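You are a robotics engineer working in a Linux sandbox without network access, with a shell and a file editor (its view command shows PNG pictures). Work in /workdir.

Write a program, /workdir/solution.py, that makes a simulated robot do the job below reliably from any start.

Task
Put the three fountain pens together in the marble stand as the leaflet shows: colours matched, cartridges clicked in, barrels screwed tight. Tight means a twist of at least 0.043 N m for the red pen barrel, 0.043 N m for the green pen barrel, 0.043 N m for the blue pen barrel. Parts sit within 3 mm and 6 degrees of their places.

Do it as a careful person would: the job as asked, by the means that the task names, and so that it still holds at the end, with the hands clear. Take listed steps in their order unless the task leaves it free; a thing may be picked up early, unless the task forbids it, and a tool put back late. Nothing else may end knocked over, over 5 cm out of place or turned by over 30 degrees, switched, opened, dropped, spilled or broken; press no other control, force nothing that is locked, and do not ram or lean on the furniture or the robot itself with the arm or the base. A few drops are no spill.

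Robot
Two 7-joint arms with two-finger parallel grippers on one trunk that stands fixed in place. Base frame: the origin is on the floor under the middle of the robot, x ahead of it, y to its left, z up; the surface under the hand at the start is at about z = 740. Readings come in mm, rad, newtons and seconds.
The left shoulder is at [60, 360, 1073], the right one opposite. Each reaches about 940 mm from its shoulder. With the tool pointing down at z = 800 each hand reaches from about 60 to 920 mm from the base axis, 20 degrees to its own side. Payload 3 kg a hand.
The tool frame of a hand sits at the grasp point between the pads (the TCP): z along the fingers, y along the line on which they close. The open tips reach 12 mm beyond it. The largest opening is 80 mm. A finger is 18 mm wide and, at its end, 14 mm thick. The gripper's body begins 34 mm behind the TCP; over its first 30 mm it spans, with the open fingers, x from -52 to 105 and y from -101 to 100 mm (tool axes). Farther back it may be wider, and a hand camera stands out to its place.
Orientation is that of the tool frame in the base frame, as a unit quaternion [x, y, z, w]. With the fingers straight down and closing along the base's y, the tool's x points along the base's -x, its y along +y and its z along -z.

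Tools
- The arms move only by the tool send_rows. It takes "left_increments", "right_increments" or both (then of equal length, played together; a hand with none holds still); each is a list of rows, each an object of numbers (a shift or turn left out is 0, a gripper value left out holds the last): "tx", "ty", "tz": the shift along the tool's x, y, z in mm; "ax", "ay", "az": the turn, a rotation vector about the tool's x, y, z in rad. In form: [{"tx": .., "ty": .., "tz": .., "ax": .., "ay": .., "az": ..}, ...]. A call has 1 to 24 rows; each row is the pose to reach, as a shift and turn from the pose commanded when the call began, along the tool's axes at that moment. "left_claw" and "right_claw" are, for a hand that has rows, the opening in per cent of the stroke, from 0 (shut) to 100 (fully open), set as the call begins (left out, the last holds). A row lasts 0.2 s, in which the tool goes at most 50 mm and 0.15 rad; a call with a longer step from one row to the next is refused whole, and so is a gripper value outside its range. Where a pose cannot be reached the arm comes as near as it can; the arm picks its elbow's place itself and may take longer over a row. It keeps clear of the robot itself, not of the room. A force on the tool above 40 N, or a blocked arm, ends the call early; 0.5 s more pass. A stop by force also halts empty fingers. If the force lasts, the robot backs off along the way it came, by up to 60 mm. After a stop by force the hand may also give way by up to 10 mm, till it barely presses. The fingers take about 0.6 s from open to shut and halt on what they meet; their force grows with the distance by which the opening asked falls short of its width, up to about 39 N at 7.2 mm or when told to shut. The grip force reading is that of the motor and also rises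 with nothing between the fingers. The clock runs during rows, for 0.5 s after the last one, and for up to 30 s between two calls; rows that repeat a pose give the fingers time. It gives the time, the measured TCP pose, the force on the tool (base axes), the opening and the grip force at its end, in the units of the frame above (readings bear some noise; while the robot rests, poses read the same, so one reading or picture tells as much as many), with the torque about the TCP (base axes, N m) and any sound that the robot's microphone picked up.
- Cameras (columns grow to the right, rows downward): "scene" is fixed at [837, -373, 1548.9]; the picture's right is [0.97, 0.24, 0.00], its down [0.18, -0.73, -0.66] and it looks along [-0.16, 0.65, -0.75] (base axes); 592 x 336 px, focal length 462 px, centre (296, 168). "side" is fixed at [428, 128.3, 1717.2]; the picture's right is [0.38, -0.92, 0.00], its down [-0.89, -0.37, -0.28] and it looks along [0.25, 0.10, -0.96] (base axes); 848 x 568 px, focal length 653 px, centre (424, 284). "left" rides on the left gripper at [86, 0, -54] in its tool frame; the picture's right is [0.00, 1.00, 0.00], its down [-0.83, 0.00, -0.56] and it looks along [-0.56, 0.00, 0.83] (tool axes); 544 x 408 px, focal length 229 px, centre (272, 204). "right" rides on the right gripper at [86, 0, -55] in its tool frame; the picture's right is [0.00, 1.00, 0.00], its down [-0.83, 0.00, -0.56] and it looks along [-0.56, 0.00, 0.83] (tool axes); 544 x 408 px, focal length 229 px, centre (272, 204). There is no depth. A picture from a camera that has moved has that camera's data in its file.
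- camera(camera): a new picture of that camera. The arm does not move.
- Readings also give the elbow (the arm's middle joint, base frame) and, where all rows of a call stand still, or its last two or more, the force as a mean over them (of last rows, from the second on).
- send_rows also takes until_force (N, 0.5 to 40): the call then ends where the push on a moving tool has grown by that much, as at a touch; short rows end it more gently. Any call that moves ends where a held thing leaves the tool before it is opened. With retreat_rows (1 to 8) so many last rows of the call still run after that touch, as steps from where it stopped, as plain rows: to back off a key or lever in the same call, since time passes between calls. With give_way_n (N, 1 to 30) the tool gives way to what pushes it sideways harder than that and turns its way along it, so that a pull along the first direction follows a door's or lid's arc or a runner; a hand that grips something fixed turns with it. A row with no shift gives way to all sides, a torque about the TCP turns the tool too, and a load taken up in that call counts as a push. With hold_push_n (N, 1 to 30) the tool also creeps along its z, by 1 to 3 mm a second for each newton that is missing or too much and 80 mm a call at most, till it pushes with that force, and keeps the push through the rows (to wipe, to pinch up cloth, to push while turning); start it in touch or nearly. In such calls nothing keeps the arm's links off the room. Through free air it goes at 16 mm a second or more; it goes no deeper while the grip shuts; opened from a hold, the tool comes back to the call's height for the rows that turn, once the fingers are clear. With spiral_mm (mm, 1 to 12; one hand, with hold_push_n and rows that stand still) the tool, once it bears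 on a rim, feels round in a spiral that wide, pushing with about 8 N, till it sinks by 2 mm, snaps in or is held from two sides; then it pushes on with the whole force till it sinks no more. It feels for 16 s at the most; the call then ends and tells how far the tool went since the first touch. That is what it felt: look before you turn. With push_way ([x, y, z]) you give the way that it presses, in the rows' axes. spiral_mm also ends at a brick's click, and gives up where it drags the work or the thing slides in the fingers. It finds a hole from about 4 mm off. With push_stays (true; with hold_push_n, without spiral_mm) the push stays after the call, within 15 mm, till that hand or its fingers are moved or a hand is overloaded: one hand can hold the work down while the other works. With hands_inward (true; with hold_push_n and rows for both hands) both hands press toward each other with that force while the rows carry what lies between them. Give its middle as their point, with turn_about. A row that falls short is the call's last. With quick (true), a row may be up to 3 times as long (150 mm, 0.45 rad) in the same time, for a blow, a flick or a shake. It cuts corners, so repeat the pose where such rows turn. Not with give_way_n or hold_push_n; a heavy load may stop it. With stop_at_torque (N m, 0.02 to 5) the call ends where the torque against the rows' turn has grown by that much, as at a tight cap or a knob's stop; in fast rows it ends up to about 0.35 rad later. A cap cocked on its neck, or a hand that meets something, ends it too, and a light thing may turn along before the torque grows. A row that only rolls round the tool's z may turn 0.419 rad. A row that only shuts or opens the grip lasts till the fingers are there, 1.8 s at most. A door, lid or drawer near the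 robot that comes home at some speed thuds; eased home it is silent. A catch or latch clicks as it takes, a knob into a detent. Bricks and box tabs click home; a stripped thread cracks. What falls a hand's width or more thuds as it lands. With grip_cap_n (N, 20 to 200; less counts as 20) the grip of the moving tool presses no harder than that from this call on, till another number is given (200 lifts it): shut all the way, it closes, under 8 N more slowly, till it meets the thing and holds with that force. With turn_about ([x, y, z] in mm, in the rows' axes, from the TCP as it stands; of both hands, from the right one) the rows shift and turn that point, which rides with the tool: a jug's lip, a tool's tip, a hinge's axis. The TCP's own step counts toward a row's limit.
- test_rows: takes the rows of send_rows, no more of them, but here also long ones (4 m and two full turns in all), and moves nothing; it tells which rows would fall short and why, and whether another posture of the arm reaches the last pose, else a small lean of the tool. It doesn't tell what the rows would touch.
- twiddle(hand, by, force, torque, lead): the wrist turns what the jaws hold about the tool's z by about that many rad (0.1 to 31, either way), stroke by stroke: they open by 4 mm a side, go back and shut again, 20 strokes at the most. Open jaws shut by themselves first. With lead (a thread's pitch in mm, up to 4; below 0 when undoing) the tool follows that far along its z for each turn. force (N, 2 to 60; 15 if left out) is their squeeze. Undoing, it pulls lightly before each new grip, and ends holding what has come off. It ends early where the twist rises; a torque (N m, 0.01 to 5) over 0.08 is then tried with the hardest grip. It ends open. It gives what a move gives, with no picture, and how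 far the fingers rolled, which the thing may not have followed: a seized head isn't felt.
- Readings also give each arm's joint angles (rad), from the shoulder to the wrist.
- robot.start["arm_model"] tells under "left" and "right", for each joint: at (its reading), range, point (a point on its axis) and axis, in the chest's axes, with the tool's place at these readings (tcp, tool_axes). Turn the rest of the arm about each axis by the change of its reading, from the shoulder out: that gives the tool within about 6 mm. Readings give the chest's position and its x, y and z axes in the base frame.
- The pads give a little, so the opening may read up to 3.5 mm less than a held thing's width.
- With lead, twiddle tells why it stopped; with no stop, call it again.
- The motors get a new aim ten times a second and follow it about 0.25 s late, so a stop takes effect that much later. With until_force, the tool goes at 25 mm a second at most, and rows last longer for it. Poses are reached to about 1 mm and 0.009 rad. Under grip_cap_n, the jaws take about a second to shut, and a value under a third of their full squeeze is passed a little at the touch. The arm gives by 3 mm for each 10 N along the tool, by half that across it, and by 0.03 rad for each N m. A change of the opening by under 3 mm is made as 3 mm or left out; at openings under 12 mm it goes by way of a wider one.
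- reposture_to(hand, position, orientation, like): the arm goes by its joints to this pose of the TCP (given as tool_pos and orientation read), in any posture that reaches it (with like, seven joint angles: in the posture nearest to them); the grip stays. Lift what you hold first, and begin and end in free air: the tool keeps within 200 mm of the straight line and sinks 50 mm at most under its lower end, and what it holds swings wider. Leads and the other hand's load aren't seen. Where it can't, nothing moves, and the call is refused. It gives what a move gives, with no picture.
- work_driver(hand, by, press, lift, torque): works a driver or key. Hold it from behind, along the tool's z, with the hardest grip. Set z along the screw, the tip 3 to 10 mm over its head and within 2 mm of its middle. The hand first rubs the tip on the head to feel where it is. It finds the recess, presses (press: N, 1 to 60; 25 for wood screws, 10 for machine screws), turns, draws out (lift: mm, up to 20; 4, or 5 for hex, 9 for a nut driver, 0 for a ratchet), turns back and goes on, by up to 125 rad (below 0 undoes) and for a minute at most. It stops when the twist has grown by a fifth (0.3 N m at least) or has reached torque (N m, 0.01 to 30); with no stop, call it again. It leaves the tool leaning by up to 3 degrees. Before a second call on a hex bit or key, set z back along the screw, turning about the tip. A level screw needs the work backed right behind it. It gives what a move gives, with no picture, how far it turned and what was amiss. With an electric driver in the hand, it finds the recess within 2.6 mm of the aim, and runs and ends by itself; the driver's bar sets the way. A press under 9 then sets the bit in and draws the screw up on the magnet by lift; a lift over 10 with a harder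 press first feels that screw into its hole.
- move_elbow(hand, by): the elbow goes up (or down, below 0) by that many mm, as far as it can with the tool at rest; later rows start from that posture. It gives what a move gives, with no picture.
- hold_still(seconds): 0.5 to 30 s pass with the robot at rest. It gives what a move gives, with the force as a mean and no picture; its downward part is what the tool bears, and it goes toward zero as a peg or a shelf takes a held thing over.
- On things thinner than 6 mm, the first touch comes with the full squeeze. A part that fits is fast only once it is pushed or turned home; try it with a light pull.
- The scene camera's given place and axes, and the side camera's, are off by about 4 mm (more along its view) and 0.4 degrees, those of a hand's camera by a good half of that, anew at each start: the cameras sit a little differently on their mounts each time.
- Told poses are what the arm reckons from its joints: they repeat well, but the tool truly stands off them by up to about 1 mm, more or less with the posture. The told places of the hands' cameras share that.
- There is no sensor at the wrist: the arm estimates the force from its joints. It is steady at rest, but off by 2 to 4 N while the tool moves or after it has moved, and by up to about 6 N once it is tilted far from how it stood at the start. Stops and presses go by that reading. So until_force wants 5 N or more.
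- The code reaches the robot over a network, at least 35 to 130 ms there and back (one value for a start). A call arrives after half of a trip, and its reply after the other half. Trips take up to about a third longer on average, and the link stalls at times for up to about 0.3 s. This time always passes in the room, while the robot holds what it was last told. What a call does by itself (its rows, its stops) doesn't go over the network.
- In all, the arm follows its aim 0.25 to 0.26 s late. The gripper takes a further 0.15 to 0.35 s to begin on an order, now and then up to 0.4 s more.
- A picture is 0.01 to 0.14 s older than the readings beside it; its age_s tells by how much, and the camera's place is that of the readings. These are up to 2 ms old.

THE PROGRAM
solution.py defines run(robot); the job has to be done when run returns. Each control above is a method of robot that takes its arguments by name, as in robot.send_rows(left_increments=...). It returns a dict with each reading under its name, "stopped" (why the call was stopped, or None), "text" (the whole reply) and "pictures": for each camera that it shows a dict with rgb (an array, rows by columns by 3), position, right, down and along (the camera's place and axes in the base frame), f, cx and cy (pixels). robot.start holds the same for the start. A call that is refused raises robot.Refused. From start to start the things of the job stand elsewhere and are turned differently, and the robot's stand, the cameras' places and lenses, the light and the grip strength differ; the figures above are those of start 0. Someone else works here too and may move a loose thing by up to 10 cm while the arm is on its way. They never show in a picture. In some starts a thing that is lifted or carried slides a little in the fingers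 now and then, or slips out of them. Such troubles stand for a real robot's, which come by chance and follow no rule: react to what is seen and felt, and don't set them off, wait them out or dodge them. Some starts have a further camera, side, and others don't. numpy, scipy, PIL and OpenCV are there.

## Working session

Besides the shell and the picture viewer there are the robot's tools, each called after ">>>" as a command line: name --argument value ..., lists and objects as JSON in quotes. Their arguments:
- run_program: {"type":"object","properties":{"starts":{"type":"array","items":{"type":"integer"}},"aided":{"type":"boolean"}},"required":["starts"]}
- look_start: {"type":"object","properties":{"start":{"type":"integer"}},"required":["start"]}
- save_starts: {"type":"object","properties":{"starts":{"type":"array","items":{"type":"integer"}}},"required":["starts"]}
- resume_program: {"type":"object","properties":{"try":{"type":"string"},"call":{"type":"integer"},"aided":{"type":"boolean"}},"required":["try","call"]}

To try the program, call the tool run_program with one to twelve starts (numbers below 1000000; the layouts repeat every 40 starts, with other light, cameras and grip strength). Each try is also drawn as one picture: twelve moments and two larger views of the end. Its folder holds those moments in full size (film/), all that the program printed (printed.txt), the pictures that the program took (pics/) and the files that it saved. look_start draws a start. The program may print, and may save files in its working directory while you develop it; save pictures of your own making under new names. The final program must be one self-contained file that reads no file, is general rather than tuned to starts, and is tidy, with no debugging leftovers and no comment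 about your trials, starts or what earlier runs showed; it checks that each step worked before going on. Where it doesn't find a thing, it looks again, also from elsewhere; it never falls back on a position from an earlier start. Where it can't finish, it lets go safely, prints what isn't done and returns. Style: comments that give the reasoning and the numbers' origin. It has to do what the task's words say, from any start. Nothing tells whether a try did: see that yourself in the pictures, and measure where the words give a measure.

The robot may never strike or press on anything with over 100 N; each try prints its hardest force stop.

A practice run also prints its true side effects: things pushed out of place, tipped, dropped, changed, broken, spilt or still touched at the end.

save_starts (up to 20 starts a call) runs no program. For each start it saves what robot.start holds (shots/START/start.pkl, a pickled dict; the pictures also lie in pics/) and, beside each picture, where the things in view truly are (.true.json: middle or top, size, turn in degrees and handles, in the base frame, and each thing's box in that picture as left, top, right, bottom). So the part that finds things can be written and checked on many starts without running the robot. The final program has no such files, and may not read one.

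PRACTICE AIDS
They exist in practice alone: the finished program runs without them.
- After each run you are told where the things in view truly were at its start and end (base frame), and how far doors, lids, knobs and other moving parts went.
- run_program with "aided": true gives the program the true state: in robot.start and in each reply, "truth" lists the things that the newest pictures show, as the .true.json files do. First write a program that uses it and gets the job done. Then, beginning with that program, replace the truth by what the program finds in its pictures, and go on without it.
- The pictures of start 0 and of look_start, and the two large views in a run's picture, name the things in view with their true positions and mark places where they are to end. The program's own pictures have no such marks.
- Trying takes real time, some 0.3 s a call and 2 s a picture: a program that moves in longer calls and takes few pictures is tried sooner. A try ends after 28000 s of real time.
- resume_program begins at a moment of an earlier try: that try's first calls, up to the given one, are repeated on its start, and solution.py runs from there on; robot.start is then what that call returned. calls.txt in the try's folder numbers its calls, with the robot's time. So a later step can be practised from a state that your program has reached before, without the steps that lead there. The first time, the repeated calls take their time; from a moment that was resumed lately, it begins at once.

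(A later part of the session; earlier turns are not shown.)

```bash
cd /workdir; cat src/d_arm.py src/e_scene.py
```

```text
# ---------------------------------------------------------------------------------------------
# The arms

PAD = 3.4                           # the pads' middle lies so far beyond the TCP
TIP = 12.0                          # and their ends so far
EMPTY = 3.0                         # the thinnest part is 7 wide, and the pads give by up to 3.5
ROW_KEYS = ('tx', 'ty', 'tz', 'ax', 'ay', 'az')
ROW_SHIFT, ROW_TURN = 40.0, 0.145   # just under what send_rows allows a row
TOUCH = 8.0                         # above the 2 to 6 N by which the force reading may be off


def hand_boxes(opening):
    """The hand as boxes (low corner, high corner) in tool axes. The first five are in sight of
    its camera."""
    boxes = []
    for side in (1, -1):
        inner = side * opening / 2
        boxes += [[(-9, inner, -10), (9, inner + side * 14, TIP)],          # finger's end
                  [(-10.5, inner, -34), (10.5, inner + side * 27, -10)]]    # finger's root
    boxes += [[(-22, -101, -50), (22, 101, -34)], [(-32, -101, -100), (32, 101, -50)],  # body
              [(-52, -15, -85), (-28, 15, -47)], [(30, -17, -100), (115, 17, -45)],     # plug, camera
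              [(-45, -45, -290), (45, 45, -100)]]                                       # wrist
    return np.sort(np.array(boxes, float), axis=1)


def corners(boxes):
    return np.array([list(itertools.product(*box.T)) for box in boxes])


def clearance(pose, opening, balls):
    """The narrowest gap between a hand at this pose and the balls."""
    boxes = hand_boxes(opening)
    points = pose.local(balls[:, :3])[:, None]
    outside = np.maximum(np.maximum(boxes[:, 0] - points, points - boxes[:, 1]), 0)
    return np.min(np.linalg.norm(outside, axis=2) - balls[:, 3:], initial=1000.0)


def grasp(along, pitch, spin=0.0, depth=PAD):
    """The tool's pose in a part's axes, with the pads at that place on its axis. At pitch 0 the
    hand comes over the part's upper end; at 90 degrees it comes from the side, along the part's
    x turned by spin, with its camera toward the nib's end."""
    axes = turn(spin * UP) @ np.diag([-1.0, 1.0, -1.0]) @ turn(-pitch * Y)
    return Pose(along * UP - depth * axes[:, 2], axes)


class Arm:
    """One arm with its hand and camera."""

    def __init__(self, robot, hand):
        self.robot, self.hand = robot, hand
        model = robot.start['arm_model'][hand]
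        chest = Pose(robot.start['chest position'], np.transpose(robot.start['chest axes']))
        self.zero, self.limits = np.array(model['at']), np.array(model['range']).T
        self.points = chest.carry(np.array(model['point']))
        self.directions = unit(np.array(model['axis']) @ chest.axes.T)
        tool = np.transpose(model['tool_axes'])
        self.tool = chest @ Pose(model['tcp'], frame(tool[:, 2], tool[:, 0]))
        self.shoulder = self.points[1]
        self.side = np.sign(self.shoulder[1])
        self.mount = np.zeros(6)
        self.calibrated = False
        self.hold = None            # the part in the fingers, in tool axes
        self.room = None            # a Hull of the places that are known to be free
        self.clicked = False
        self.read(robot.start)
        self.aim = self.pose        # the commanded pose, which rows are reckoned from
        # A picture's own place may lie 1 mm off the tool's readings. The moves go by the
        # readings, so all later views are placed by them too.
        picture = robot.start['pictures'][hand]
        self.camera = self.pose.inverse() @ camera_pose(picture)
        self.pads = Pads(self.pose, self.opening, View(picture, camera_pose(picture), self.mount))
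        self.pads.guess_mount()

    def __str__(self):
        return f'{self.hand} hand'

    def read(self, reply):
        axes = Rotation.from_quat(reply[f'{self.hand}_orientation']).as_matrix()
        self.pose = Pose(reply[f'{self.hand}_tool_pos'], axes)
        self.joints = np.array(reply[f'{self.hand}_joint angles'])
        self.force = np.array(reply[f'{self.hand}_force'])
        self.opening = reply[f'{self.hand}_grip_width']
        self.stopped = reply['stopped']
        self.clicked |= bool(re.search('heard:.*(snap|click)', reply['text']))

    def call(self, control, goal, **arguments):
        try:
            self.read(getattr(self.robot, control)(**arguments))
        except self.robot.Refused as refusal:
            raise Trouble(f'the {self} could not move: {refusal}') from None
        # A free move ends within about 1 mm of its goal, off by a new amount each time.
        missed = norm(goal.place - self.pose.place) > 1.5 or norm(goal.axes - self.pose.axes) > 0.03
        self.aim = self.pose if self.stopped or missed else goal
        if self.hold and self.opening < EMPTY:
            part, self.hold = self.hold, None
            raise Trouble(f'the {part} has slipped out of the {self}')

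    def outward(self, place):
        return unit(level(place - self.shoulder))

    # Kinematics

    def forward(self, joints):
        """For rows of joint angles: the TCP's place and axes, and each joint's point and axis."""
        axes, shift = np.tile(np.eye(3), (len(joints), 1, 1)), np.zeros((len(joints), 3))
        points, directions = [], []
        for i in range(7):
            points.append(axes @ self.points[i] + shift)
            directions.append(axes @ self.directions[i])
            spin = turn(directions[i] * (joints[:, i:i + 1] - self.zero[i]))
            axes = spin @ axes
            shift = np.einsum('nij,nj->ni', spin, shift - points[i]) + points[i]
        return (axes @ self.tool.place + shift, axes @ self.tool.axes,
                np.stack(points, 1), np.stack(directions, 1))

    def postures(self, poses, guess=None):
        """Joint angles for each pose, and what each posture costs: infinite where the pose is out
        of reach, and rising as the elbow straightens, a joint nears its stop or the arm juts out."""
        places, axes = np.array([p.place for p in poses]), np.array([p.axes for p in poses])
        if guess is not None:
            return self.solve(places, axes, guess)
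        guess = np.tile([0.0, 0.3, 0.0, 1.8, 0.0, 1.0, 0.0], (len(poses), 1))   # elbow up
        guess[:, 0] = bearing((places - self.shoulder).T) * self.directions[0, 2]
        rest = Rotation.from_matrix(self.forward(guess)[1].transpose(0, 2, 1) @ axes).as_quat()
        roll = 2 * np.arctan2(rest[:, 2], rest[:, 3]) * np.sign(self.directions[6] @ self.tool.axis)
        middle = self.limits[:, 6].mean()
        roll = (roll - middle + np.pi) % (2 * np.pi) - np.pi
        guess[:, 6] = middle + roll
        joints, costs = self.solve(places, axes, guess)
        # The hand can't roll all the way round. Near the gap, the other way round may be better.
        again = np.flatnonzero(np.abs(roll) > 2.2)
        if len(again):
            guess[:, 6] -= 2 * np.pi * np.sign(roll)
            other, cost = self.solve(places[again], axes[again], guess[again])
            better = cost < costs[again]
            joints[again[better]], costs[again[better]] = other[better], cost[better]
        return joints, costs

    def solve(self, places, axes, guess):
        joints = np.array(guess, float)
        easy = self.limits + [[0.5], [-0.5]]
        easy[0, 3] = 1.2            # the elbow is straight at 0.47
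        for step in range(50):
            # The spare freedom keeps the joints in their easy ranges, and else tips the elbow toward
            # the other arm, away from any side wall. The way to do that flips as the elbow passes
            # over the shoulder, at -0.25 of the second joint. The last joint is left to itself, as
            # the real arm doesn't swing its elbow to spare it.
            wish = np.clip(joints, *easy) - joints
            wish[:, 2] = np.clip(-0.25 - joints[:, 1], -0.2, 0.2) - joints[:, 2]
            weight = (wish != 0) * np.array([2, 2, 0.5, 6, 2, 2, 0]) * 1000 * (step < 40)
            place, now, points, directions = self.forward(joints)
            miss = np.hstack([places - place, 200 * turn_of(axes @ now.transpose(0, 2, 1))])
            error = np.linalg.norm(miss, axis=1)
            slope = np.concatenate([np.cross(directions, place[:, None] - points), 200 * directions], 2)
            matrix = slope @ slope.transpose(0, 2, 1) + np.eye(7) * (weight + 10 + 3 * error[:, None])[:, None]
            pull = np.einsum('nij,nj->ni', slope, miss) + weight * wish
            change = np.linalg.solve(matrix, pull[..., None])[..., 0]
            joints += change * 0.3 / np.maximum(np.abs(change).max(1, keepdims=True), 0.3)
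            joints[:, 3] = np.maximum(joints[:, 3], 0.6)
        room = np.minimum(joints - self.limits[0], self.limits[1] - joints).min(1)
        # At an elbow angle of 0.8 the arm has 10 mm left, more than the model is off by.
        cost = 10 * np.maximum(1.2 - joints[:, 3], 0) + 10 * np.maximum(0.35 - room, 0)
        # Walls and the leaflet aren't looked for. Being flat, they lie outside the hull of free
        # places, and a wall about 100 beyond it at the nearest. Elbow and wrist are 150 thick.
        hand = np.einsum('nij,kj->nki', axes, corners(hand_boxes(0.0)[4:]).reshape(-1, 3)) + places[:, None]
        out = np.maximum(self.room.excess(hand).max(1), self.room.excess(points[:, (3, 5)]).max(1) + 75)
        cost += np.maximum(out - 55, 0) / 25 + np.maximum(out - 85, 0) / 2
        return joints, np.where((error < 1) & (room > 0.12) & (joints[:, 3] > 0.8), cost, np.inf)

    # Moves

    def follow(self, poses, **options):
        """Sends the poses as rows, in as many calls as it takes. True if nothing stopped it."""
        for first in range(0, len(poses), 24):
            batch = poses[first:first + 24]
            steps = [self.aim.inverse() @ pose for pose in batch]
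            rows = [dict(zip(ROW_KEYS, map(float, [*s.place, *turn_of(s.axes)]))) for s in steps]
            self.call('send_rows', batch[-1], **{f'{self.hand}_increments': rows}, **options)
            if self.stopped:
                return False
        return True

    def route(self, *legs):
        """Poses along straight legs, each given as (goal, longest step)."""
        poses = [self.aim]
        for goal, step in legs:
            start = poses[-1]
            shift, spin = goal.place - start.place, turn_of(goal.axes @ start.axes.T)
            count = int(max(norm(shift) / step, norm(spin) / ROW_TURN)) + 1
            poses += [Pose(start.place + t * shift, turn(t * spin) @ start.axes)
                      for t in np.arange(1, count + 1) / count]
        return poses[1:]

    def move(self, goal, step=ROW_SHIFT):
        if not self.follow(self.route((goal, step))):
            raise Trouble(f'the {self} was stopped: {self.stopped}')

    def feel(self, *legs):
        """Goes along the legs till it touches something. Returns the way left to the last goal."""
        self.follow(self.route(*legs), until_force=TOUCH)
        return norm(legs[-1][0].place - self.pose.place)

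    def push(self, poses, force, **options):
        """Follows the poses while it presses straight down with that force."""
        return self.follow(poses, hold_push_n=force, push_way=(-UP @ self.aim.axes).tolist(), **options)

    def ease(self, force):
        """Takes a push off again: under it, the commanded pose lies 0.6 mm a newton lower."""
        self.follow([self.aim.shifted(0.55 * force * UP)])

    def grip(self, opening, lift=0.0):
        self.follow([self.aim.shifted(lift * UP)], **{f'{self.hand}_claw': opening / 0.8})

    def reposture(self, goal, joints):
        self.call('reposture_to', goal, hand=self.hand, position=goal.place.tolist(), like=joints.tolist(),
                  orientation=Rotation.from_matrix(goal.axes).as_quat().tolist())
        if self.stopped:
            raise Trouble(f'the {self} was stopped: {self.stopped}')

    def lowest(self, pose):
        """The height of the lowest point of the hand and of what it holds, at that pose."""
        low = pose.carry(corners(hand_boxes(30.0)))[..., 2].min()
        if self.hold:
            balls = (pose @ self.hold).balls()
            low = min(low, (balls[:, 2] - balls[:, 3]).min())
        return low

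    def above(self, pose, floor):
        return pose.shifted(max(floor - self.lowest(pose), 0) * UP)

    def travel(self, goal, floor, back=130.0):
        """Goes to a pose in free air, staying above the floor. It goes by its joints, as rows let
        the elbow wander, and in stretches short enough to keep the point that far back from the
        TCP near a straight line. With the hand's middle, neither of its ends swings wide."""
        (last,), (cost,) = self.postures([goal])
        if np.isinf(cost):
            raise Trouble(f'the {self} cannot reach {goal.place.round()}')
        if self.lowest(self.pose) < floor - 5:
            self.move(self.above(self.aim, floor))
        start, shift = self.pose.at(-back), goal.at(-back) - self.pose.at(-back)
        change = last - self.joints
        count = int(max(norm(shift) / 220, np.abs(change[:6]).max() / 0.9, abs(change[6]) / 1.6,
                        norm(goal.axis - self.pose.axis) / 0.5)) + 1
        shares = np.arange(1, count + 1) / count
        blend = self.joints + shares[:, None] * change
        poses = [self.above(Pose(start + t * shift + back * axes[:, 2], axes), floor + 15)  # the way sags
                 for t, axes in zip(shares[:-1], self.forward(blend)[1])] + [goal]
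        for pose, joints, cost in zip(poses, *self.postures(poses, blend)):
            if np.isfinite(cost) or pose is goal:
                self.reposture(pose, last if pose is goal else joints)

    def look(self):
        picture = self.robot.camera(camera=self.hand)['pictures'][self.hand]
        blinds = self.pose.carry(corners(hand_boxes(self.opening)[:5]))
        return View(picture, self.pose @ self.camera, self.mount, blinds)


# ---------------------------------------------------------------------------------------------
# Where things are

def leeway(thing, views):
    """A thing at rest may be anywhere on its support, but its height and tilt are known. Those
    of a fallen part are measured, which takes more than one view."""
    if thing.kind == 'stand':
        return np.array([9, 9, 1.0, 0.002, 0.002, 0.1])
    if thing.pivot:                 # in a pen, which has some play in its socket
        return np.array([0.5, 0.5, 1.5, 0.04, 0.04, FIXED])
    if thing.stands:
        return np.array([9, 9, 0.4, 0.01, 0.01, FIXED])
    if thing.fallen and len(views) > 1:
        return np.array([5, 9, 9, 0.2, 0.1, FIXED])
    return np.array([0.7, 9, 9, 0.2, 0.01, FIXED])


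def confirm(thing, views):
    """The thing fitted to the views, or None if they don't show it about there. Its outline is
    never all in sight, but a wrong match covers less than half of it or is no match in colour."""
    seen = fit(thing, leeway(thing, views), views)
    outlined = agreement(seen, views) > 0.45
    colour = likeness(seen, seen.place[None], views)[0]
    if thing.kind == 'stand':       # one of its rings may be out of sight
        return seen if outlined else None
    # In a pen, little of the colour may show; but then its place is known, so that little will do.
    return seen if colour > (0.25 if outlined else 0.6 if thing.pivot else np.inf) else None


def find(poses, views, middle, span):
    """The things in one of these poses that the views show within span of middle, best first."""
    found = [confirm(guess, views) for guess in search(poses, views, middle, span)]
    return sorted(filter(None, found), key=lambda thing: -agreement(thing, views))


def stand_poses():
    return [Thing('stand', None, RING_HEIGHT * UP, turn(a * DEGREE * UP)) for a in range(0, 360, 4)]


def part_poses(name, has_fallen):
    spins = np.arange(0, 360, 10) * DEGREE
    poses = [laid_out(*name, spin) for spin in (spins if name[0] == 'section' else [0.0])]
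    if has_fallen:                  # onto the table, or onto the marble, tray or rack
        poses += [fallen(*name, support, spin) for support in (TABLE, TABLE + 10, RACK_HEIGHT) for spin in spins]
    return poses


class Scene:
    """What is known of the stand and the parts. A part's name is (kind, colour)."""

    def __init__(self):
        self.stand = None
        self.loose = {}             # name: Thing
        self.places = {}            # name: where it was laid out
        self.homes = {}             # name: balls for the piece of tray or rack at that place
        self.handled = set()        # the parts that have been touched, so they may have fallen
        self.seated = set()         # those that sit in their pens
        self.fast = set()           # those of them that need no more pushing or turning
        self.decoys = []            # (name, place) where a closer look showed no such part

    def seat(self, name):
        return seated(self.stand, *name)

    def things(self):
        return [self.stand, *self.loose.values(), *map(self.seat, self.seated)] if self.stand else []

    def done(self, name):
        return name in self.seated and name in self.fast

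    def note(self, part):
        self.fast.discard(part.name)
        self.loose[part.name] = part
        if not part.fallen:
            # The arm's readings may be 1 mm off in height, which the stand's picture has shown.
            part.place[2] = LAID_OUT[part.kind] + self.stand.place[2] - RING_HEIGHT
            top = RACK_HEIGHT if part.stands else TABLE + 10
            patch = [(x, y, top, 0) for x in range(-25, 26, 10) for y in range(-25, 26, 10)]
            peg = [(0, 0, top + z, 4) for z in range(0, 45, 6) if part.kind == 'barrel']
            self.places[part.name] = part.place
            self.homes[part.name] = np.array(patch + peg) + [*level(part.place), 0]

    def disprove(self, part):
        self.decoys.append((part.name, part.place))
        for notes in (self.loose,) if part.fallen else (self.loose, self.places, self.homes):
            notes.pop(part.name, None)

    def balls(self, part):
        """Everything that a hand at this part has to keep clear of: not the part and what holds it."""
        balls = np.vstack([t.balls() for t in self.things() if t.name != part.name]
                          + [home for name, home in self.homes.items()
                             if part.stands or part.fallen or name[0] != 'section'])
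        return balls[np.hypot(*(balls[:, :2] - part.place[:2]).T) > 6 * part.stands]

    def spots(self):
        return np.vstack([self.stand.balls()[:, :3], *self.places.values(), *(t.place for t in self.things())])

    def floor(self):
        """The height above which a hand may travel: 20 over the barrels or the tallest pen."""
        tops = [SEATED[kind] + HALF_LENGTH[kind] for kind, _ in self.seated]
        return max(tops + [LAID_OUT['barrel'] + HALF_LENGTH['barrel']]) + 20

    def adopt(self, names, views, middle):
        """Looks for these parts. Barrels come first, since a stretch of one can pass for a
        smaller part of its colour."""
        for name in sorted(names, key=lambda name: -KINDS.index(name[0])):
            if name in self.handled and confirm(self.seat(name), views):
                self.loose.pop(name, None)
                self.seated.add(name)
                continue
            taken = [self.seat(name)] + [t for t in self.things() if t.colour == name[1] and t.name != name]
            found = [part for part in find(part_poses(name, name in self.handled), views, middle, 560)
                     if all(norm(level(part.place - other.place)) > 15 for other in taken)]
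            found.sort(key=lambda part: sum(n == name and norm(part.place - p) < 20 for n, p in self.decoys))
            if found:
                self.note(found[0])


# ---------------------------------------------------------------------------------------------
# Choosing how to hold things

OPENING = 26.0                      # 5 mm of room on each side of the thickest part
SPINS = np.arange(0, 360, 15) * DEGREE
# A hand that leans outward reaches farther: its wrist lies 200 mm behind the TCP.
PITCHES = np.array([0, 12, 24, 36, 48, -12, -24, -36, -48]) * DEGREE
SIDEWAYS = 90 * DEGREE
STROKE_STEP = 7.5 * DEGREE
# Places for a grip from the side. The section's middle one is its thick step, between the tray's
# ribs; the low ones leave 3 mm between two hands' fingers, which are 18 wide.
MIDDLE_GRIP = {'section': 10.0, 'cartridge': 0.0, 'barrel': 5.0}
LOW_GRIP = {'section': -11.0, 'cartridge': -21.0, 'barrel': -25.0}


def top_grip(kind, pitch):
    """Where the pads go for a grip over the upper end: on a cartridge high enough for the hand's
    body to pass over the pens, on a barrel below its taper, on a section as low as the socket's
    rim allows (2.5 above it, which is 5 above the section's middle)."""
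    if kind == 'section':
        return 7.5 + (TIP - PAD) * np.cos(pitch) + 9 * abs(np.sin(pitch))
    return {'cartridge': 24.0, 'barrel': 25.0}[kind]


def lean_cost(pitch):
    return abs(pitch) / (16 * DEGREE) + 0.5 * (pitch < 0)


def rate(scene, arm, part, poses, rise=None):
    """What each of these tool poses at the part costs; infinite if the arm can't get there, or
    straight up from there by rise (by default, till the part is above the floor)."""
    rise = scene.floor() - part.balls()[:, 2].min() + RADIUS[part.kind] if rise is None else rise
    costs = arm.postures(poses + [pose.shifted(rise * UP) for pose in poses])[1].reshape(2, -1).max(0)
    balls, hand = scene.balls(part), corners(hand_boxes(OPENING))
    for i in np.flatnonzero(np.isfinite(costs)):
        points = poses[i].carry(hand)
        gap = min(clearance(poses[i], OPENING, balls), points[4:, :, 2].min() - TABLE - 10)
        costs[i] += max(12 - gap, 0) / 2 if gap > 2 else np.inf
    return costs


def best_seat(scene, arm, name, hold):
    """(cost, tool pose) of the best way to set a part that is held like this into its pen."""
    seat = scene.seat(name)
    poses = [upright(seat.place, spin) @ hold.inverse() for spin in SPINS]
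    costs = rate(scene, arm, seat, poses)
    return costs.min(), poses[costs.argmin()]


def pitch_costs(scene, arm, name):
    return {pitch: best_seat(scene, arm, name, grasp(top_grip(name[0], pitch), pitch).inverse())[0]
            + lean_cost(pitch) for pitch in PITCHES}


def pick_options(part):
    """(cost, pitch, grasp) of the ways to take a part from above."""
    if part.stands:
        return [(0.0, pitch, grasp(top_grip(part.kind, pitch), pitch, spin))
                for pitch in PITCHES for spin in SPINS]
    options = []
    for way, lean, roll in itertools.product((1, -1), range(-48, 49, 6), range(-15, 16, 5)):
        pitch, spin = way * (SIDEWAYS + lean * DEGREE), (90 + 90 * way + roll) * DEGREE
        along = MIDDLE_GRIP[part.kind]
        # The fingers' lowest corner stays 1 over the table, or 2 under a part that lies in the tray.
        room = min(part.place[2] - TABLE - 1, RADIUS[part.kind] + 2)
        pose = part @ grasp(along, pitch, spin)
        short = part.place[2] - room - pose.carry(corners(hand_boxes(OPENING)[:4]))[..., 2].min()
        depth = PAD + max(short, 0) / abs(pose.axis[2])
        if depth < TIP - 1.5:
            cost = abs(lean) / 10 + abs(roll) / 6 + 2 * (way < 0) + (depth - PAD) / 4
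            options.append((cost, pitch, grasp(along, pitch, spin, depth)))
    return options


def plan_fetch(scene, arms, part):
    """Who picks the part, and with which grasp. The first arm is preferred."""
    options = pick_options(part)
    seats = {arm: pitch_costs(scene, arm, part.name) for arm in arms}
    plans = []
    for picker in arms:
        costs = rate(scene, picker, part, [part @ way for _, _, way in options])
        for (cost, pitch, way), reach, setter in (
                (o, c, s) for o, c in zip(options, costs) for s in arms):
            if picker is setter and part.stands:
                cost += seats[setter][pitch]
            else:                   # it has to change hands, which is worth a long detour to avoid
                cost += min(seats[setter].values()) + 10 + 10 * (picker is not setter)
            plans.append((cost + reach + 5 * (setter is not arms[0]), picker, way))
    cost, picker, way = min(plans, key=lambda plan: plan[0])
    if np.isinf(cost):
        raise Trouble(f'no hand can bring the {part} to its socket')
    return picker, way


def plan_regrip(scene, arms, part):
    """The arm and the grasp for taking hold of a part that stands in its pen."""
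    ways = [(lean_cost(pitch), way) for _, pitch, way in pick_options(part)]
    plans = [(lean + cost + 5 * (arm is not arms[0]), arm, way) for arm in arms
             for (lean, way), cost in zip(ways, rate(scene, arm, part, [part @ way for _, way in ways]))]
    cost, arm, way = min(plans, key=lambda plan: plan[0])
    if np.isinf(cost):
        raise Trouble(f'no hand can reach the {part}')
    return arm, way


def within_reach(scene, arms, colour):
    """Whether a hand can set the pen's parts in, with some reach to spare for turning them."""
    return all(min(min(pitch_costs(scene, arm, (kind, colour)).values()) for arm in arms) < 3
               for kind in KINDS if (kind, colour) not in scene.fast)


def can_drag(scene):
    """A cartridge is in the way of a hand that would take hold of its socket."""
    return any(('cartridge', colour) not in scene.seated for colour in COLOURS)


def plan_drag(scene, arm):
    """The socket to pull the stand by, the grasp on it, and a shift of 40 toward the shoulder
    that keeps the stand clear of the other things. The nearest socket pulls it straight."""
    sockets = [Thing('section', colour, level(scene.seat(('section', colour)).place) + (RIM_HEIGHT - 31) * UP, np.eye(3))
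               for colour in COLOURS if ('cartridge', colour) not in scene.seated]
    socket = min(sockets, key=lambda socket: norm(socket.place - arm.shoulder))
    others = np.vstack([*scene.homes.values(), *(part.balls() for part in scene.loose.values())])

    def hindrance(angle):
        moved = scene.stand.balls()[:, None, :2] - 40 * (turn(angle * UP) @ arm.outward(socket.place))[:2]
        return max(25 - np.linalg.norm(moved - others[:, :2], axis=2).min(), 0) + 5 * abs(angle)

    shift = -40 * turn(min(np.arange(-45, 46, 15) * DEGREE, key=hindrance) * UP) @ arm.outward(socket.place)
    return socket, plan_regrip(scene, [arm], socket)[1], shift


def plan_stroke(scene, arms, colour):
    """The arm and the grasps, in the barrel's axes, of one clockwise stroke about the pen. It is
    as long as reach and room allow, and as one call has rows for."""
    barrel, plans = scene.seat(('barrel', colour)), []
    for arm, pitch in itertools.product(arms, PITCHES):
        ring = [grasp(top_grip('barrel', pitch) - 1, pitch, -a) for a in np.arange(48) * STROKE_STEP]
        costs = np.tile(rate(scene, arm, barrel, [barrel @ way for way in ring], rise=40), 2)
        for first, count in itertools.product(range(48), range(5, 22, 2)):
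            cost = costs[first:first + count].mean() + lean_cost(pitch) + 60 / count
            plans.append((cost + 5 * (arm is not arms[0]), arm, (2 * ring)[first:first + count]))
    cost, arm, stroke = min(plans, key=lambda plan: plan[0])
    if np.isinf(cost):
        raise Trouble(f'no hand can turn the {barrel}')
    return arm, stroke


def drawn_back(pose, distance=60.0):
    return pose.shifted(-distance * pose.axis)


def facing_grasp(hold, along, pitch):
    """A grasp, in the held part's axes, that comes from the side away from the holding hand."""
    holder_pitch = hold.inverse().axis[0]
    return grasp(along, pitch, np.pi * ((holder_pitch > -0.01) == (pitch >= 0)))


def next_grasp(giver, grips):
    """The grasp for the first of the grips (along, pitch) that leaves 2 mm between the two hands."""
    grid = np.array(list(itertools.product(np.linspace(0, 1, 7), repeat=3)))
    points = np.vstack([low + grid * (high - low) for low, high in hand_boxes(giver.opening)])
    balls = np.column_stack([points, np.zeros(len(points))])
    for grip in grips:
        way = facing_grasp(giver.hold, *grip)
        if clearance(giver.hold @ way, OPENING, balls) > 2:
            return way
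    raise Trouble(f'there is no room for a second hand on the {giver.hold}')


def plan_meeting(scene, giver, taker, way):
    """The giver's pose for a hand-over: the part upright over the kit, so that nothing can fall
    off the table, and each hand on its own side. Where the giver is already will do best."""
    height = scene.floor() + 140    # a camera hangs 115 below a hand that points sideways
    flipped = giver.hold.inverse().axis[0] <= -0.01
    kit, poses, costs = Hull(scene.spots()), [], []
    for x, y, yaw in itertools.product(range(440, 881, 40), range(-480, 481, 40), (0, -20, 20, -40, 40)):
        off = kit.excess(np.array([x, y, 0]))
        if off < 60:
            spin = (yaw - 90 * giver.side + 180 * flipped) * DEGREE
            pose = giver.above(upright([x, y, height], spin) @ giver.hold.inverse(), scene.floor())
            stays = norm(pose.place - giver.aim.place) < 15 and norm(pose.axes - giver.aim.axes) < 0.2
            poses.append(giver.aim if stays else pose)
            costs.append(max(off + 40, 0) / 15 + abs(yaw) / 20 - 8 * stays)
    takes = [pose @ giver.hold @ way for pose in poses]
    over = [pose @ giver.hold @ facing_grasp(giver.hold, 30.0, 0.0) for pose in poses]
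    costs = np.array(costs) + np.minimum(giver.postures(over)[1], 5)
    for arm, places in ((giver, poses), (taker, takes)):
        costs += np.maximum(arm.postures(places)[1], arm.postures([drawn_back(p) for p in places])[1])
    if np.isinf(costs.min()):
        raise Trouble('the hands cannot meet')
    return poses[costs.argmin()]
```

```bash
cd /workdir; cat src/f_job.py; cat dev/tail.py dev/build.sh
```

```text
# ---------------------------------------------------------------------------------------------
# The job

# Views as (yaw, set back toward the shoulder, height over the floor). The wide ones take in the
# whole kit. The near ones roll the hand a long way, which tells its camera's error from the place
# of what it sees.
WIDE_VIEWS = ((0, 170, 170), (55, 120, 130), (-55, 120, 130))
NEAR_VIEWS = ((-70, 30, 25), (0, 30, 10), (70, 30, 25))
CLICK_PUSH = (12, 22, 30, 34)       # push fits take 30 N at most, and the reading may be 4 N off
# The section is loose in its socket. Pressed on the rim with 15 N or more, it is held by friction
# with a twist of about 0.08 N m: enough for the barrel's stop, and well above the 0.043 asked for.
SCREW_PUSH = 19
# Beside its seat a part can snag 16, 5 and 9 above it; resting nearer than this, it is in.
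SEAT_TOLERANCE = {'section': 9.0, 'cartridge': 4.0, 'barrel': 6.0}
PATIENCE, SETBACK = 70, 6           # steps that are spent on one part; a setback counts as six
PARTS = list(itertools.product(KINDS, COLOURS))


class Job:
    def __init__(self, robot):
        self.robot = robot
        self.steps = collections.Counter()      # part's name: steps spent on it
        self.arms = [Arm(robot, 'left'), Arm(robot, 'right')]     # the one at work comes first
        self.scene = Scene()
        self.mishap = None          # where the last setback was
        # The robot's own shoulders are 120 thick, and its hands start in free air.
        self.free = [p for arm in self.arms for p in (arm.shoulder + 60 * arm.side * Y, arm.pose.place)]
        self.mark_room()

    def mark_room(self, *places):
        for arm in self.arms:
            arm.room = Hull(self.free + list(places))

    def other(self, arm):
        return self.arms[arm is self.arms[0]]

    def holder(self):
        return next((arm for arm in self.arms if arm.hold), None)

    def park(self, arm):
        """Draws the hand back toward its shoulder, as far out to its side as the room allows."""
        homes = [upright([450 - 50 * i, (300 - 70 * i) * arm.side, TABLE + 340]) @ grasp(0, 0) for i in range(3)]
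        if all(norm(arm.pose.place - home.place) > 10 for home in homes):
            arm.travel(homes[np.argmin(arm.postures(homes)[1] + [0, 1, 2])], self.scene.floor())

    def employ(self, arm):
        self.park(self.other(arm))
        self.arms = [arm, self.other(arm)]

    def prepare(self, arm):
        """Makes the arm ready for fine work."""
        self.employ(arm)
        if not arm.calibrated:
            self.calibrate(arm)

    # Looking

    def look_at(self, arm, place, yaw, back, rise):
        outward, floor = arm.outward(place), self.scene.floor()
        radius = min((place - arm.shoulder) @ outward - back, 730)      # an easy reach
        spot = upright(level(arm.shoulder) + radius * outward, bearing(outward) + yaw * DEGREE)
        spot = arm.above(spot @ grasp(0, 0), floor + rise)
        spots = [spot.shifted(30 * i * unit(level(arm.room.middle - spot.place))) for i in range(12)]
        arm.travel(spots[np.argmin(arm.postures(spots)[1] + np.arange(12))], floor)
        return arm.look()

    def look_around(self, place):
        # A hand that holds a part looks for itself, so that the part stays over the table. Else
        # the left one gets a head start, as the kit is laid out to the stand's left.
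        self.employ(self.holder() or min(self.arms, key=lambda arm: norm(place - arm.shoulder) - 50 * arm.side))
        return [self.look_at(self.arms[0], place, *view) for view in WIDE_VIEWS]

    def places_round(self, place, distance):
        outward = unit(level(place))
        return [place] + [place + distance * turn(a * DEGREE * UP) @ outward for a in (-90, 90, 180, 0)]

    def guess_stand(self):
        """Where to begin looking. A drawing on the leaflet may pass for the stand in one of the
        start's pictures, but not at the same place in several."""
        found = []
        for picture in self.robot.start['pictures'].values():
            found += find(stand_poses(), [View(picture, camera_pose(picture), np.zeros(6))], 750 * X, 650)[:1]
        if not found:               # then between the hands, at an easy reach
            return 700 * unit(level(self.arms[0].pose.place + self.arms[1].pose.place))
        best = max(found, key=lambda a: sum(norm(a.place - b.place) < 30 for b in found))
        self.mark_room(best.place)
        return best.place

    def find_stand(self, guess):
        for place in self.places_round(guess, 250):
            views = self.look_around(place)
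            for self.scene.stand in find(stand_poses(), views, place, 400)[:1]:
                self.mark_room(*self.scene.spots())
                return views
        raise Trouble('the stand is nowhere to be seen')

    def calibrate(self, arm):
        """Fits the camera's mount to near views of the stand, and returns the views."""
        stand = self.scene.stand
        views = [self.look_at(arm, stand.place, *view) for view in NEAR_VIEWS]
        if agreement(fit(stand, leeway(stand, views), views, pads=arm.pads), views) < 0.45:
            arm.pads.guess_mount()
            raise Trouble('the stand is not where it was')
        arm.calibrated = True
        return views

    def survey(self):
        """Finds the stand and the loose parts afresh."""
        scene = self.scene
        views = self.find_stand(scene.stand.place if scene.stand else self.guess_stand())
        if not self.arms[0].calibrated:
            views += self.calibrate(self.arms[0])
        scene.stand = confirm(scene.stand, views) or scene.stand
        held = [arm.hold.name for arm in self.arms if arm.hold]
        scene.adopt([name for name in PARTS if name not in scene.seated and name not in held], views, scene.stand.place)
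        self.mark_room(*scene.spots())

    def seek(self, name):
        """Looks for a missing part from other places."""
        scene = self.scene
        middle = self.mishap if self.mishap is not None else Hull(scene.spots()).middle
        for place in self.places_round(middle, 220):
            scene.adopt([name], self.look_around(place), place)
            if name in scene.loose or name in scene.seated:
                return self.mark_room(*scene.spots())
        raise Trouble(f'the {name[1]} {name[0]} is nowhere to be seen')

    def check_stand(self, view):
        """Follows the stand's small shifts. The pens may hide two of its three rings."""
        seen = fit(self.scene.stand, leeway(self.scene.stand, [view]), [view])
        if agreement(seen, [view]) < 0.25:
            raise Trouble('the stand is not where it was')
        self.scene.stand = seen

    def take_up(self, arm, part):
        """Notes the part as held. The pads centre it between them, and it may tilt about them."""
        hold = arm.pose.inverse() @ part
        axis = unit(hold.axis * [1, 0, 1])
        arm.hold = hold.put(hold.place * [1, 0, 1], frame(axis, np.cross(Y, axis)))
        arm.hold.sunk, arm.hold.pivot, arm.clicked = 0.0, arm.hold.local(PAD * UP)[2], False
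        self.scene.loose.pop(part.name, None)

    def check_hold(self, arm, view):
        """Measures how the part sits in the fingers. One picture hardly tells a slight tilt about
        the pads from a shift, so a tilt is believed only from 4 degrees on."""
        part = arm.pose @ arm.hold
        shifted, tilted = (fit(part, np.array([1.0, 0.3, 1.5, 0.005, tilt, FIXED]), [view], (12.0, 7.0, 4.0, 2.0, 2.0))
                           for tilt in (0.015, 0.15))
        return arm.pose.inverse() @ (tilted if norm(tilted.axis - part.axis) > 4 * DEGREE else shifted)

    # Handling

    def approach(self, arm, part, way, relook):
        """Brings the open hand to its grasp on the part. relook takes a view and returns the part
        as it is now; it is asked from the floor's height and again from just above the part."""
        floor = self.scene.floor()
        self.prepare(arm)
        arm.grip(OPENING)
        goal = part @ way
        arm.travel(arm.above(drawn_back(goal), floor), floor)
        part = relook(arm.look())
        top = (part.balls()[:, 2] + part.balls()[:, 3]).max()
        if arm.feel(*[(arm.above(part @ way, height), ROW_SHIFT) for height in (floor, top + 8)]) > 4:
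            raise Trouble(f'something is in the way of the {arm} above the {part}')
        part = relook(arm.look())
        if arm.feel((arm.above(part @ way, top + 6), 10), (part @ way, 10)) > 3:
            raise Trouble(f'something is in the way of the {arm} at the {part}')
        return part

    def approach_pen(self, arm, part, way):
        """The same for something that stands in the stand."""
        inside = self.scene.stand.inverse() @ part

        def relook(view):
            self.check_stand(view)
            return part.put((self.scene.stand @ inside).place, part.axes)

        return self.approach(arm, part, way, relook)

    def shut_on(self, arm, part):
        arm.grip(0)
        if not EMPTY < arm.opening < 2 * RADIUS[part.kind] + 3:
            width = arm.opening
            arm.grip(OPENING)
            raise Trouble(f'the {arm} shut to {width} mm, not on the {part}')

    def rise(self, arm, step=ROW_SHIFT):
        arm.move(arm.above(arm.aim, self.scene.floor()), step)

    def pull_stand(self):
        """Draws the stand nearer by one of its sockets."""
        arm = min(self.arms, key=lambda arm: norm(self.scene.stand.place - arm.shoulder))
        socket, way, shift = plan_drag(self.scene, arm)
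        self.shut_on(arm, self.approach_pen(arm, socket, way))
        arm.move(arm.aim.shifted(shift), step=4)
        arm.grip(OPENING)
        self.rise(arm)
        self.survey()

    def pick(self, name):
        scene = self.scene

        def relook(view):
            seen = confirm(scene.loose[name], [view])
            if not seen:
                scene.disprove(scene.loose[name])
                raise Trouble(f'the {name[1]} {name[0]} is not where it was')
            scene.note(seen)
            return seen

        arm, way = plan_fetch(scene, self.arms, scene.loose[name])
        part = self.approach(arm, scene.loose[name], way, relook)
        scene.handled.add(name)
        self.shut_on(arm, part)
        self.take_up(arm, part)
        self.rise(arm, step=20)

    def hand_over(self, giver, grips):
        """The other hand takes the part by the first of the grips that has room."""
        taker, floor = self.other(giver), self.scene.floor()
        way = next_grasp(giver, grips)
        meeting = plan_meeting(self.scene, giver, taker, way)
        if meeting is not giver.aim:
            self.park(taker)
            giver.travel(meeting, floor)
        part = giver.pose @ giver.hold
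        goal = part @ way
        start = drawn_back(goal)
        taker.grip(OPENING)
        if norm(taker.pose.place - part.place) < 150:   # its fingers must go round the part
            taker.move(taker.aim.shifted(max(start.place[2] - taker.aim.place[2], 0) * UP))
            taker.travel(start, floor, back=0.0)
        else:
            taker.travel(start, floor)
        try:
            if taker.feel((goal, 10)) > 3:
                raise Trouble(f'the hands met before the {taker} was at the {part}')
            self.shut_on(taker, part)
        except Trouble:
            taker.move(start)
            raise
        self.take_up(taker, part)
        giver.hold = None
        giver.grip(OPENING)
        giver.move(drawn_back(giver.aim))

    def carry_on(self, holder):
        """Sets the held part in if it is held right for that, or else lets it change hands. A
        section lies flat and is picked up where the fingers that set it in have to go, so it
        goes to the other hand and back."""
        scene, hold = self.scene, holder.hold
        kind, pitch = hold.kind, np.arccos(np.clip(-hold.axis[2], -1, 1))
        if pitch < 55 * DEGREE and abs(hold.pivot - top_grip(kind, pitch)) < 6:
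            cost, goal = best_seat(scene, holder, hold.name, hold)
            if np.isfinite(cost):
                return self.insert(holder, goal)
        choices = [(cost + 5 * (arm is not self.arms[0]), arm, pitch) for arm in self.arms
                   for pitch, cost in pitch_costs(scene, arm, hold.name).items()]
        cost, setter, pitch = min(choices, key=lambda choice: choice[0])
        if np.isinf(cost):
            raise Trouble(f'no hand can reach the socket for the {hold}')
        top = [(top_grip(kind, pitch) + more, pitch) for more in (0, 2)]
        end = [(HALF_LENGTH[kind] + more, 0.0) for more in (-1, 1)]
        middle = [(MIDDLE_GRIP[kind] + more, SIDEWAYS) for more in (0, 2, 4)]
        low = [(LOW_GRIP[kind] - more, SIDEWAYS) for more in (0, 2, 4)]
        self.hand_over(holder, low + middle if holder is setter else top + end + low)

    def mouth(self, name, view):
        """The middle of the opening or tip that the part has to go into or over."""
        kind, colour = name
        if kind == 'section':
            return self.scene.seat(name).at(RIM_HEIGHT - SEATED[kind])
        below = self.scene.seat((KINDS[KINDS.index(kind) - 1], colour))
        seen = confirm(below, [view]) or below
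        tip = seen.at(HALF_LENGTH[below.kind])
        return level(tip) + below.at(HALF_LENGTH[below.kind])[2] * UP

    def insert(self, arm, goal):
        """Lowers the held part till it rests in its pen, clicks a cartridge home and lets go."""
        scene, name, floor = self.scene, arm.hold.name, self.scene.floor()
        half = HALF_LENGTH[name[0]]
        self.prepare(arm)
        spin = bearing((goal @ arm.hold).axes[:, 0])

        def tool_at(foot):
            return upright(foot + half * UP, spin) @ hold.inverse()

        def short():
            return (arm.pose @ hold).at(-half)[2] - foot[2]

        arm.travel(arm.above(goal, floor), floor)
        for near in (False, True):
            view = arm.look()
            hold = self.check_hold(arm, view)
            self.check_stand(view)
            mouth = self.mouth(name, view)
            if not near:
                start = tool_at(mouth + 8 * UP)
                if arm.feel((arm.above(start, floor), ROW_SHIFT), (start, ROW_SHIFT)) > 4:
                    raise Trouble(f'something is in the way of the {hold}')
        # A stop takes 0.25 s to act, so it goes at 10 mm a second or less where a touch is likely.
        foot = scene.seat(name).at(-half)
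        entry = min(mouth[2] - foot[2] - 4, 24.0)
        arm.feel((tool_at(mouth + 4 * UP), 4), (tool_at(mouth - 3 * UP), 2),
                 (tool_at(foot + entry * UP), 5), (tool_at(foot - 7 * UP), 2))
        if arm.stopped and short() > 3:
            arm.push([arm.aim] * 2, TOUCH, spiral_mm=3)
        if abs(short()) > SEAT_TOLERANCE[name[0]]:
            raise Trouble(f'the {hold} came to rest {short():.0f} mm above its seat')
        arm.hold = None
        scene.seated.add(name)
        if name[0] == 'cartridge':
            self.click(arm, name)
        self.let_go(arm, name)

    def click(self, arm, name):
        """Pushes the cartridge in the fingers down, harder each time, till the click is heard."""
        spot, force = arm.pose.place, 0
        for harder in CLICK_PUSH:
            if not arm.clicked:
                # The arm sags outward under load, so each push steers the hand back over the spot.
                force = harder
                arm.push([arm.aim.shifted(level(spot - arm.pose.place))] * 7, force)
        arm.ease(force)
        if arm.clicked:
            self.scene.fast.add(name)

    def let_go(self, arm, name):
        """Opens, rises and makes sure that the part has stayed in its pen."""
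        scene = self.scene
        arm.grip(OPENING)
        self.rise(arm)
        view = arm.look()
        self.check_stand(view)
        if not confirm(scene.seat(name), [view]):
            scene.seated.remove(name)
            raise Trouble(f'the {name[1]} {name[0]} is not in its pen')
        if name[0] == 'cartridge' and name not in scene.fast:
            raise Trouble(f'the {name[1]} cartridge has not clicked')

    def press(self, name):
        """Takes hold of a cartridge that stands in its section, and clicks it home."""
        cartridge = self.scene.seat(name)
        arm, way = plan_regrip(self.scene, self.arms, cartridge)
        self.shut_on(arm, self.approach_pen(arm, cartridge, way))
        arm.clicked = False
        self.click(arm, name)
        self.let_go(arm, name)

    def thread_gap(self, colour, view):
        """How much of the thread still shows under the barrel. The section is fitted along the
        barrel's own axis, so that the camera's errors cancel."""
        barrel = confirm(self.scene.seat(('barrel', colour)).shifted(-1.5 * UP), [view])
        if not barrel:
            raise Trouble(f'the {colour} barrel is not on its pen')
        tight = SEATED['barrel'] - SEATED['section'] - THREAD_TURNS * THREAD_PITCH
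        section = self.scene.seat(('section', colour)).put(barrel.at(-tight - 1.5), barrel.axes)
        section = fit(section, np.array([FIXED, FIXED, 10, FIXED, FIXED, FIXED]), [view], reaches=(3.0, 2.0))
        return norm(barrel.place - section.place) - tight

    def screw(self, name):
        """Turns the barrel down in strokes, and on by more than a turn. The push keeps the section
        from turning along till the barrel is at its stop; after that both slip in the socket, so
        nothing can strip."""
        scene, colour = self.scene, name[1]
        arm, stroke = plan_stroke(scene, self.arms, colour)
        barrel = self.approach_pen(arm, scene.seat(name), stroke[0])
        poses = [barrel @ way for way in stroke]
        upright_hand = abs(stroke[0].axis[2]) > 0.999       # then a row may turn twice as far
        (joints,), _ = arm.postures(poses[:1])
        sag, turned = np.zeros(3), 0.0
        self.thread_gap(colour, arm.look())
        while turned < (THREAD_TURNS + 1.3) * 2 * np.pi:
            self.shut_on(arm, barrel)
            rows = [pose.shifted(-sag) for pose in poses[:1] * 3 + poses[::1 + upright_hand]]
            went = arm.push(rows, SCREW_PUSH)
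            reached = int(np.argmin([norm(pose.axes - arm.pose.axes) for pose in poses]))
            sag += 0.7 * level(arm.pose.place - poses[reached].place)   # under load, outward
            arm.ease(SCREW_PUSH)
            arm.grip(OPENING)
            if not went or reached < 3:
                raise Trouble(f'the {arm} could not turn the {barrel}')
            turned += reached * STROKE_STEP
            if not upright_hand:
                arm.follow(poses[reached::-1])
            arm.reposture(poses[0], joints)     # by its joints, as rolling the hand drifts the elbow
        view = arm.look()
        self.rise(arm)
        self.check_stand(view)
        gap = self.thread_gap(colour, view)
        if gap > 99:
            raise Trouble(f'{gap:.1f} mm of thread still show under the {barrel}')
        scene.fast.add(name)

    def put_down(self, arm):
        """Gives the held part up: lowers it onto the clearest spot among the kit, and lets go."""
        scene, floor = self.scene, self.scene.floor()
        kit, balls = Hull(scene.spots()), scene.balls(arm.pose @ arm.hold)
        steps = range(-200, 201, 25)
        spots = [kit.middle + [x, y, TABLE] for x in steps for y in steps if kit.excess(kit.middle + [x, y, 0]) < 20]
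        axes = arm.aim.axes
        poses = [Pose(spot, axes).shifted((TABLE - arm.lowest(Pose(spot, axes))) * UP) for spot in spots]
        gaps = [min(clearance(pose, OPENING, balls), np.hypot(*(balls - [*pose.place, 0])[:, :2].T).min()) for pose in poses]
        goal = poses[np.argmin(arm.postures(poses)[1] - gaps)]
        arm.travel(arm.above(goal, floor), floor)
        arm.feel((goal.shifted(10 * UP), 10), (goal.shifted(-5 * UP), 2))
        arm.hold = None
        arm.grip(OPENING)
        self.rise(arm)

    # Keeping at it

    def next_part(self):
        """The first part, in the leaflet's order, that is neither done nor given up. The far pen
        comes first: a hand that leans out to it passes low over the nearer ones."""
        scene = self.scene
        colours = sorted(COLOURS, key=lambda c: -norm(scene.seat(('section', c)).place - self.arms[0].shoulder))
        for (step, kind), colour in itertools.product(enumerate(KINDS), colours):
            ready = all(scene.done((earlier, colour)) for earlier in KINDS[:step])
            if ready and not scene.done((kind, colour)) and self.steps[kind, colour] < PATIENCE:
                return kind, colour
        return None

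    def advance(self, name):
        """Takes the next step with this part, whatever state it is in."""
        scene, holder = self.scene, self.holder()
        if holder and self.steps[name] > PATIENCE:
            self.put_down(holder)
        elif holder:
            self.carry_on(holder)
        elif name in scene.seated and name[0] == 'section':
            scene.fast.add(name)
        elif name not in scene.loose and name not in scene.seated:
            self.seek(name)
        elif not within_reach(scene, self.arms, name[1]) and can_drag(scene):
            self.pull_stand()
        elif name in scene.loose:
            self.pick(name)
        elif name[0] == 'cartridge':
            self.press(name)
        else:
            self.screw(name)

    def withdraw(self, *moves):
        """Brings both hands into free air, and makes these moves with each, as far as it can."""
        for arm in self.arms:
            try:
                arm.grip(0 if arm.hold else OPENING)
                for move in (self.rise, *moves):
                    move(arm)
            except Trouble as trouble:
                print(trouble)

    def work(self):
        """Takes one step after another. After a setback it looks at everything afresh, since a
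        thing may have fallen or been moved."""
        name, sure = None, False
        while self.steps[name] < PATIENCE + 3 * SETBACK:    # the last ones are for letting go
            try:
                if not sure:
                    self.survey()
                    sure = True
                name = self.holder().hold.name if self.holder() else self.next_part()
                if name is None:
                    break
                self.steps[name] += 1
                self.advance(name)
            except Trouble as trouble:
                print(trouble)
                self.steps[name] += SETBACK
                self.mishap, sure = self.arms[0].pose.place, False
                self.withdraw()
        self.withdraw(self.park)


def run(robot):
    job = Job(robot)
    job.work()
    missing = [f'{colour} {kind}' for kind, colour in PARTS if not job.scene.done((kind, colour))]
    print('not done: ' + ', '.join(missing) if missing else 'all three pens are put together')


# ======================= development logging =======================
import pickle as _pk, time as _tm, traceback as _tb, builtins as _bi
_L = open('log.txt', 'w'); _S = dict(n=0, t=0.0, job=None, truth={}, calls=0)
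np.set_printoptions(suppress=True, precision=1, linewidth=200)
def _log(*a):
    _bi.print('%6.1f #%d' % (_S['t'], _S['calls']), *a, file=_L, flush=True)
def print(*a):
    _log('PRINT', *a); _bi.print('%.0f' % _S['t'], *[str(x)[:150] for x in a])
def _fmt(x):
    if isinstance(x, Thing): return f'{x}@{x.place}/{(x.axis*100).round()}'
    if isinstance(x, Pose): return f'{x.place} z{(x.axis*100).round()} x{(x.axes[:,0]*100).round()}'
    if isinstance(x, (list, tuple)): return '[' + ', '.join(_fmt(y) for y in x[:4]) + (']' if len(x) < 5 else f'..{len(x)}]')
    if isinstance(x, float): return '%.2f' % x
    if isinstance(x, View): return 'v%d' % getattr(x, 'n', 0)
    return str(x)[:60] if not callable(x) else 'fn'
_call = Arm.call
def _c(self, control, goal, **k):
    _S['calls'] += 1
    _call(self, control, goal, **k)
    r = _S['last']; _S['t'] = r['time']
    ex = [l for l in r['text'].split('\n') if not l.startswith(('left_', 'right_', 'chest', 'time', 'left joints', 'right joints'))]
    o = {a: (len(b) if 'incr' in a else b) for a, b in k.items() if a not in ('position', 'like', 'orientation', 'hand', 'push_way')}
    _log('     ', self.hand[0], control[:4], list(o.values()), _fmt(self.pose), 'F', self.force, 'Mz', r[self.hand + '_moment'][2], 'w', self.opening, 'elb', r[self.hand + '_elbow'][1], 'q4 %.2f' % self.joints[3], *[e[:140] for e in ex])
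Arm.call = _c
_follow = Arm.follow
def _f(self, poses, **o):
    r = _follow(self, poses, **o)
    if r and 'hold_push_n' not in o and 'left_claw' not in o and 'right_claw' not in o:
        _E.write('f %s %s %s\n' % (self.hand, ' '.join('%.2f' % v for v in self.pose.place - poses[-1].place), _S['calls'])); _E.flush()
    return r
Arm.follow = _f; _E = open('errs.txt', 'w')
_rep = Arm.reposture
def _rp(self, goal, joints):
    _rep(self, goal, joints); _E.write('r %s %s %s\n' % (self.hand, ' '.join('%.2f' % v for v in self.pose.place - goal.place), _S['calls']))
Arm.reposture = _rp
_read = Arm.read
def _r(self, reply):
    _S['last'] = reply; _read(self, reply)
Arm.read = _r
_NAMES = {'section': 'nib section', 'cartridge': 'ink cartridge', 'barrel': 'pen barrel'}
def _true(t):
    return _S['truth'].get('marble pen stand' if t.kind == 'stand' else f'{t.colour} {_NAMES[t.kind]}')
def _err(t):
    x = _true(t)
    return '' if not x else f"ERR {t.place - x['centre']} true {x['centre']} tilt {x['tilt']} yaw {x['yaw']}"
def _look(self):
    _S['calls'] += 1
    r = self.robot.camera(camera=self.hand); p = r['pictures'][self.hand]
    _S['truth'] = {x['name']: x for x in r.get('truth') or []}
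    bl = self.pose.carry(corners(hand_boxes(self.opening)[:5]))
    v = View(p, self.pose @ self.camera, self.mount, bl); _S['n'] += 1; v.n = _S['n']
    q = dict(p); ok, q['rgb'] = cv2.imencode('.png', np.asarray(p['rgb'], np.uint8))
    sc = _S['job'].scene
    def d(t): return t and dict(t.__dict__)
    _pk.dump(dict(pic=q, cam=d(self.camera), truth=_S['truth'], mount=self.mount.copy(), blinds=bl, pose=d(self.pose), hold=d(self.hold), opening=self.opening,
                  things=[d(t) for t in sc.things()], hand=self.hand, call=_S['calls']), open('v%03d.pkl' % v.n, 'wb'))
    _log('   look', self.hand, 'v%d' % v.n)
    return v
Arm.look = _look
def _wrap(owner, name, after=None, quiet=False):
    f = getattr(owner, name) if owner else globals()[name]
    def g(*a, **k):
        if not quiet: _log(name, *[_fmt(x) for x in a[1:]])
        t0 = _tm.process_time(); r = f(*a, **k)
        if after: after(r, a)
        elif not owner: _log('  ->', name, _fmt(r), '%.1fs' % (_tm.process_time() - t0))
        return r
    if owner: setattr(owner, name, g)
    else: globals()[name] = g
for _n in 'survey pick hand_over insert click let_go screw press seek pull_stand put_down'.split(): _wrap(Job, _n)
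for _n in 'plan_fetch plan_stroke plan_meeting plan_drag plan_regrip'.split(): _wrap(None, _n, quiet=True)
_wrap(Job, 'calibrate', lambda r, a: _log('  mount', a[1].mount[:3], a[1].mount[3:] / DEGREE * 10))
_wrap(Scene, 'adopt', lambda r, a: [_log('  have', _fmt(t), _err(t)) for t in a[0].things()], quiet=True)
_wrap(Job, 'thread_gap', lambda r, a: _log('  gap', a[1], '%.2f' % r, 'abs %.2f' % (_confirm(a[0].scene.seat(('barrel', a[1])).shifted(-1.5 * UP), [a[2]]).place[2] - a[0].scene.seat(('barrel', a[1])).place[2] + 3), _err(a[0].scene.seat(('barrel', a[1])))), quiet=True)
_wrap(Job, 'mouth', lambda r, a: _log('  mouth', r, 'off', r - a[0].scene.seat(a[1]).place), quiet=True)
_wrap(Job, 'take_up', lambda r, a: _log('  took', _fmt(a[1].hold)), quiet=True)
_wrap(Job, 'check_hold', lambda r, a: _log('  hold', _fmt(r), 'agree %.2f' % agreement(a[1].pose @ r, [a[2]]), _err(a[1].pose @ r)), quiet=True)
_confirm = confirm
def confirm(thing, views):
    r = _confirm(thing, views)
    if len(views) == 1 and hasattr(views[0], 'n'):
        s = r or fit(thing, leeway(thing, views), views)
        _log('  confirm', 'OK' if r else 'NO', _fmt(s), 'moved', s.place - thing.place, 'a %.2f l %.2f' % (agreement(s, views), likeness(s, s.place[None], views)[0]), _err(s))
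    return r
_init = Job.__init__
def _i(self, robot):
    _S['job'] = self; _init(self, robot)
Job.__init__ = _i
_run = run
def run(robot):
    t0 = _tm.time()
    try:
        _run(robot)
    except Exception:
        _log(_tb.format_exc()); _bi.print(_tb.format_exc()[-600:])
    _bi.print('end t=%.0f calls=%d pics=%d real=%.0f cpu=%.0f' % (_S['t'], _S['calls'], _S['n'], _tm.time() - t0, _tm.process_time()))
cd /workdir; cat src/*.py > final.py; if [ "$1" = final ]; then cp final.py solution.py; else cat final.py dev/tail.py $1 > solution.py; fi; python3 -c "import ast;ast.parse(open('/workdir/solution.py').read())"; wc -l final.py
```

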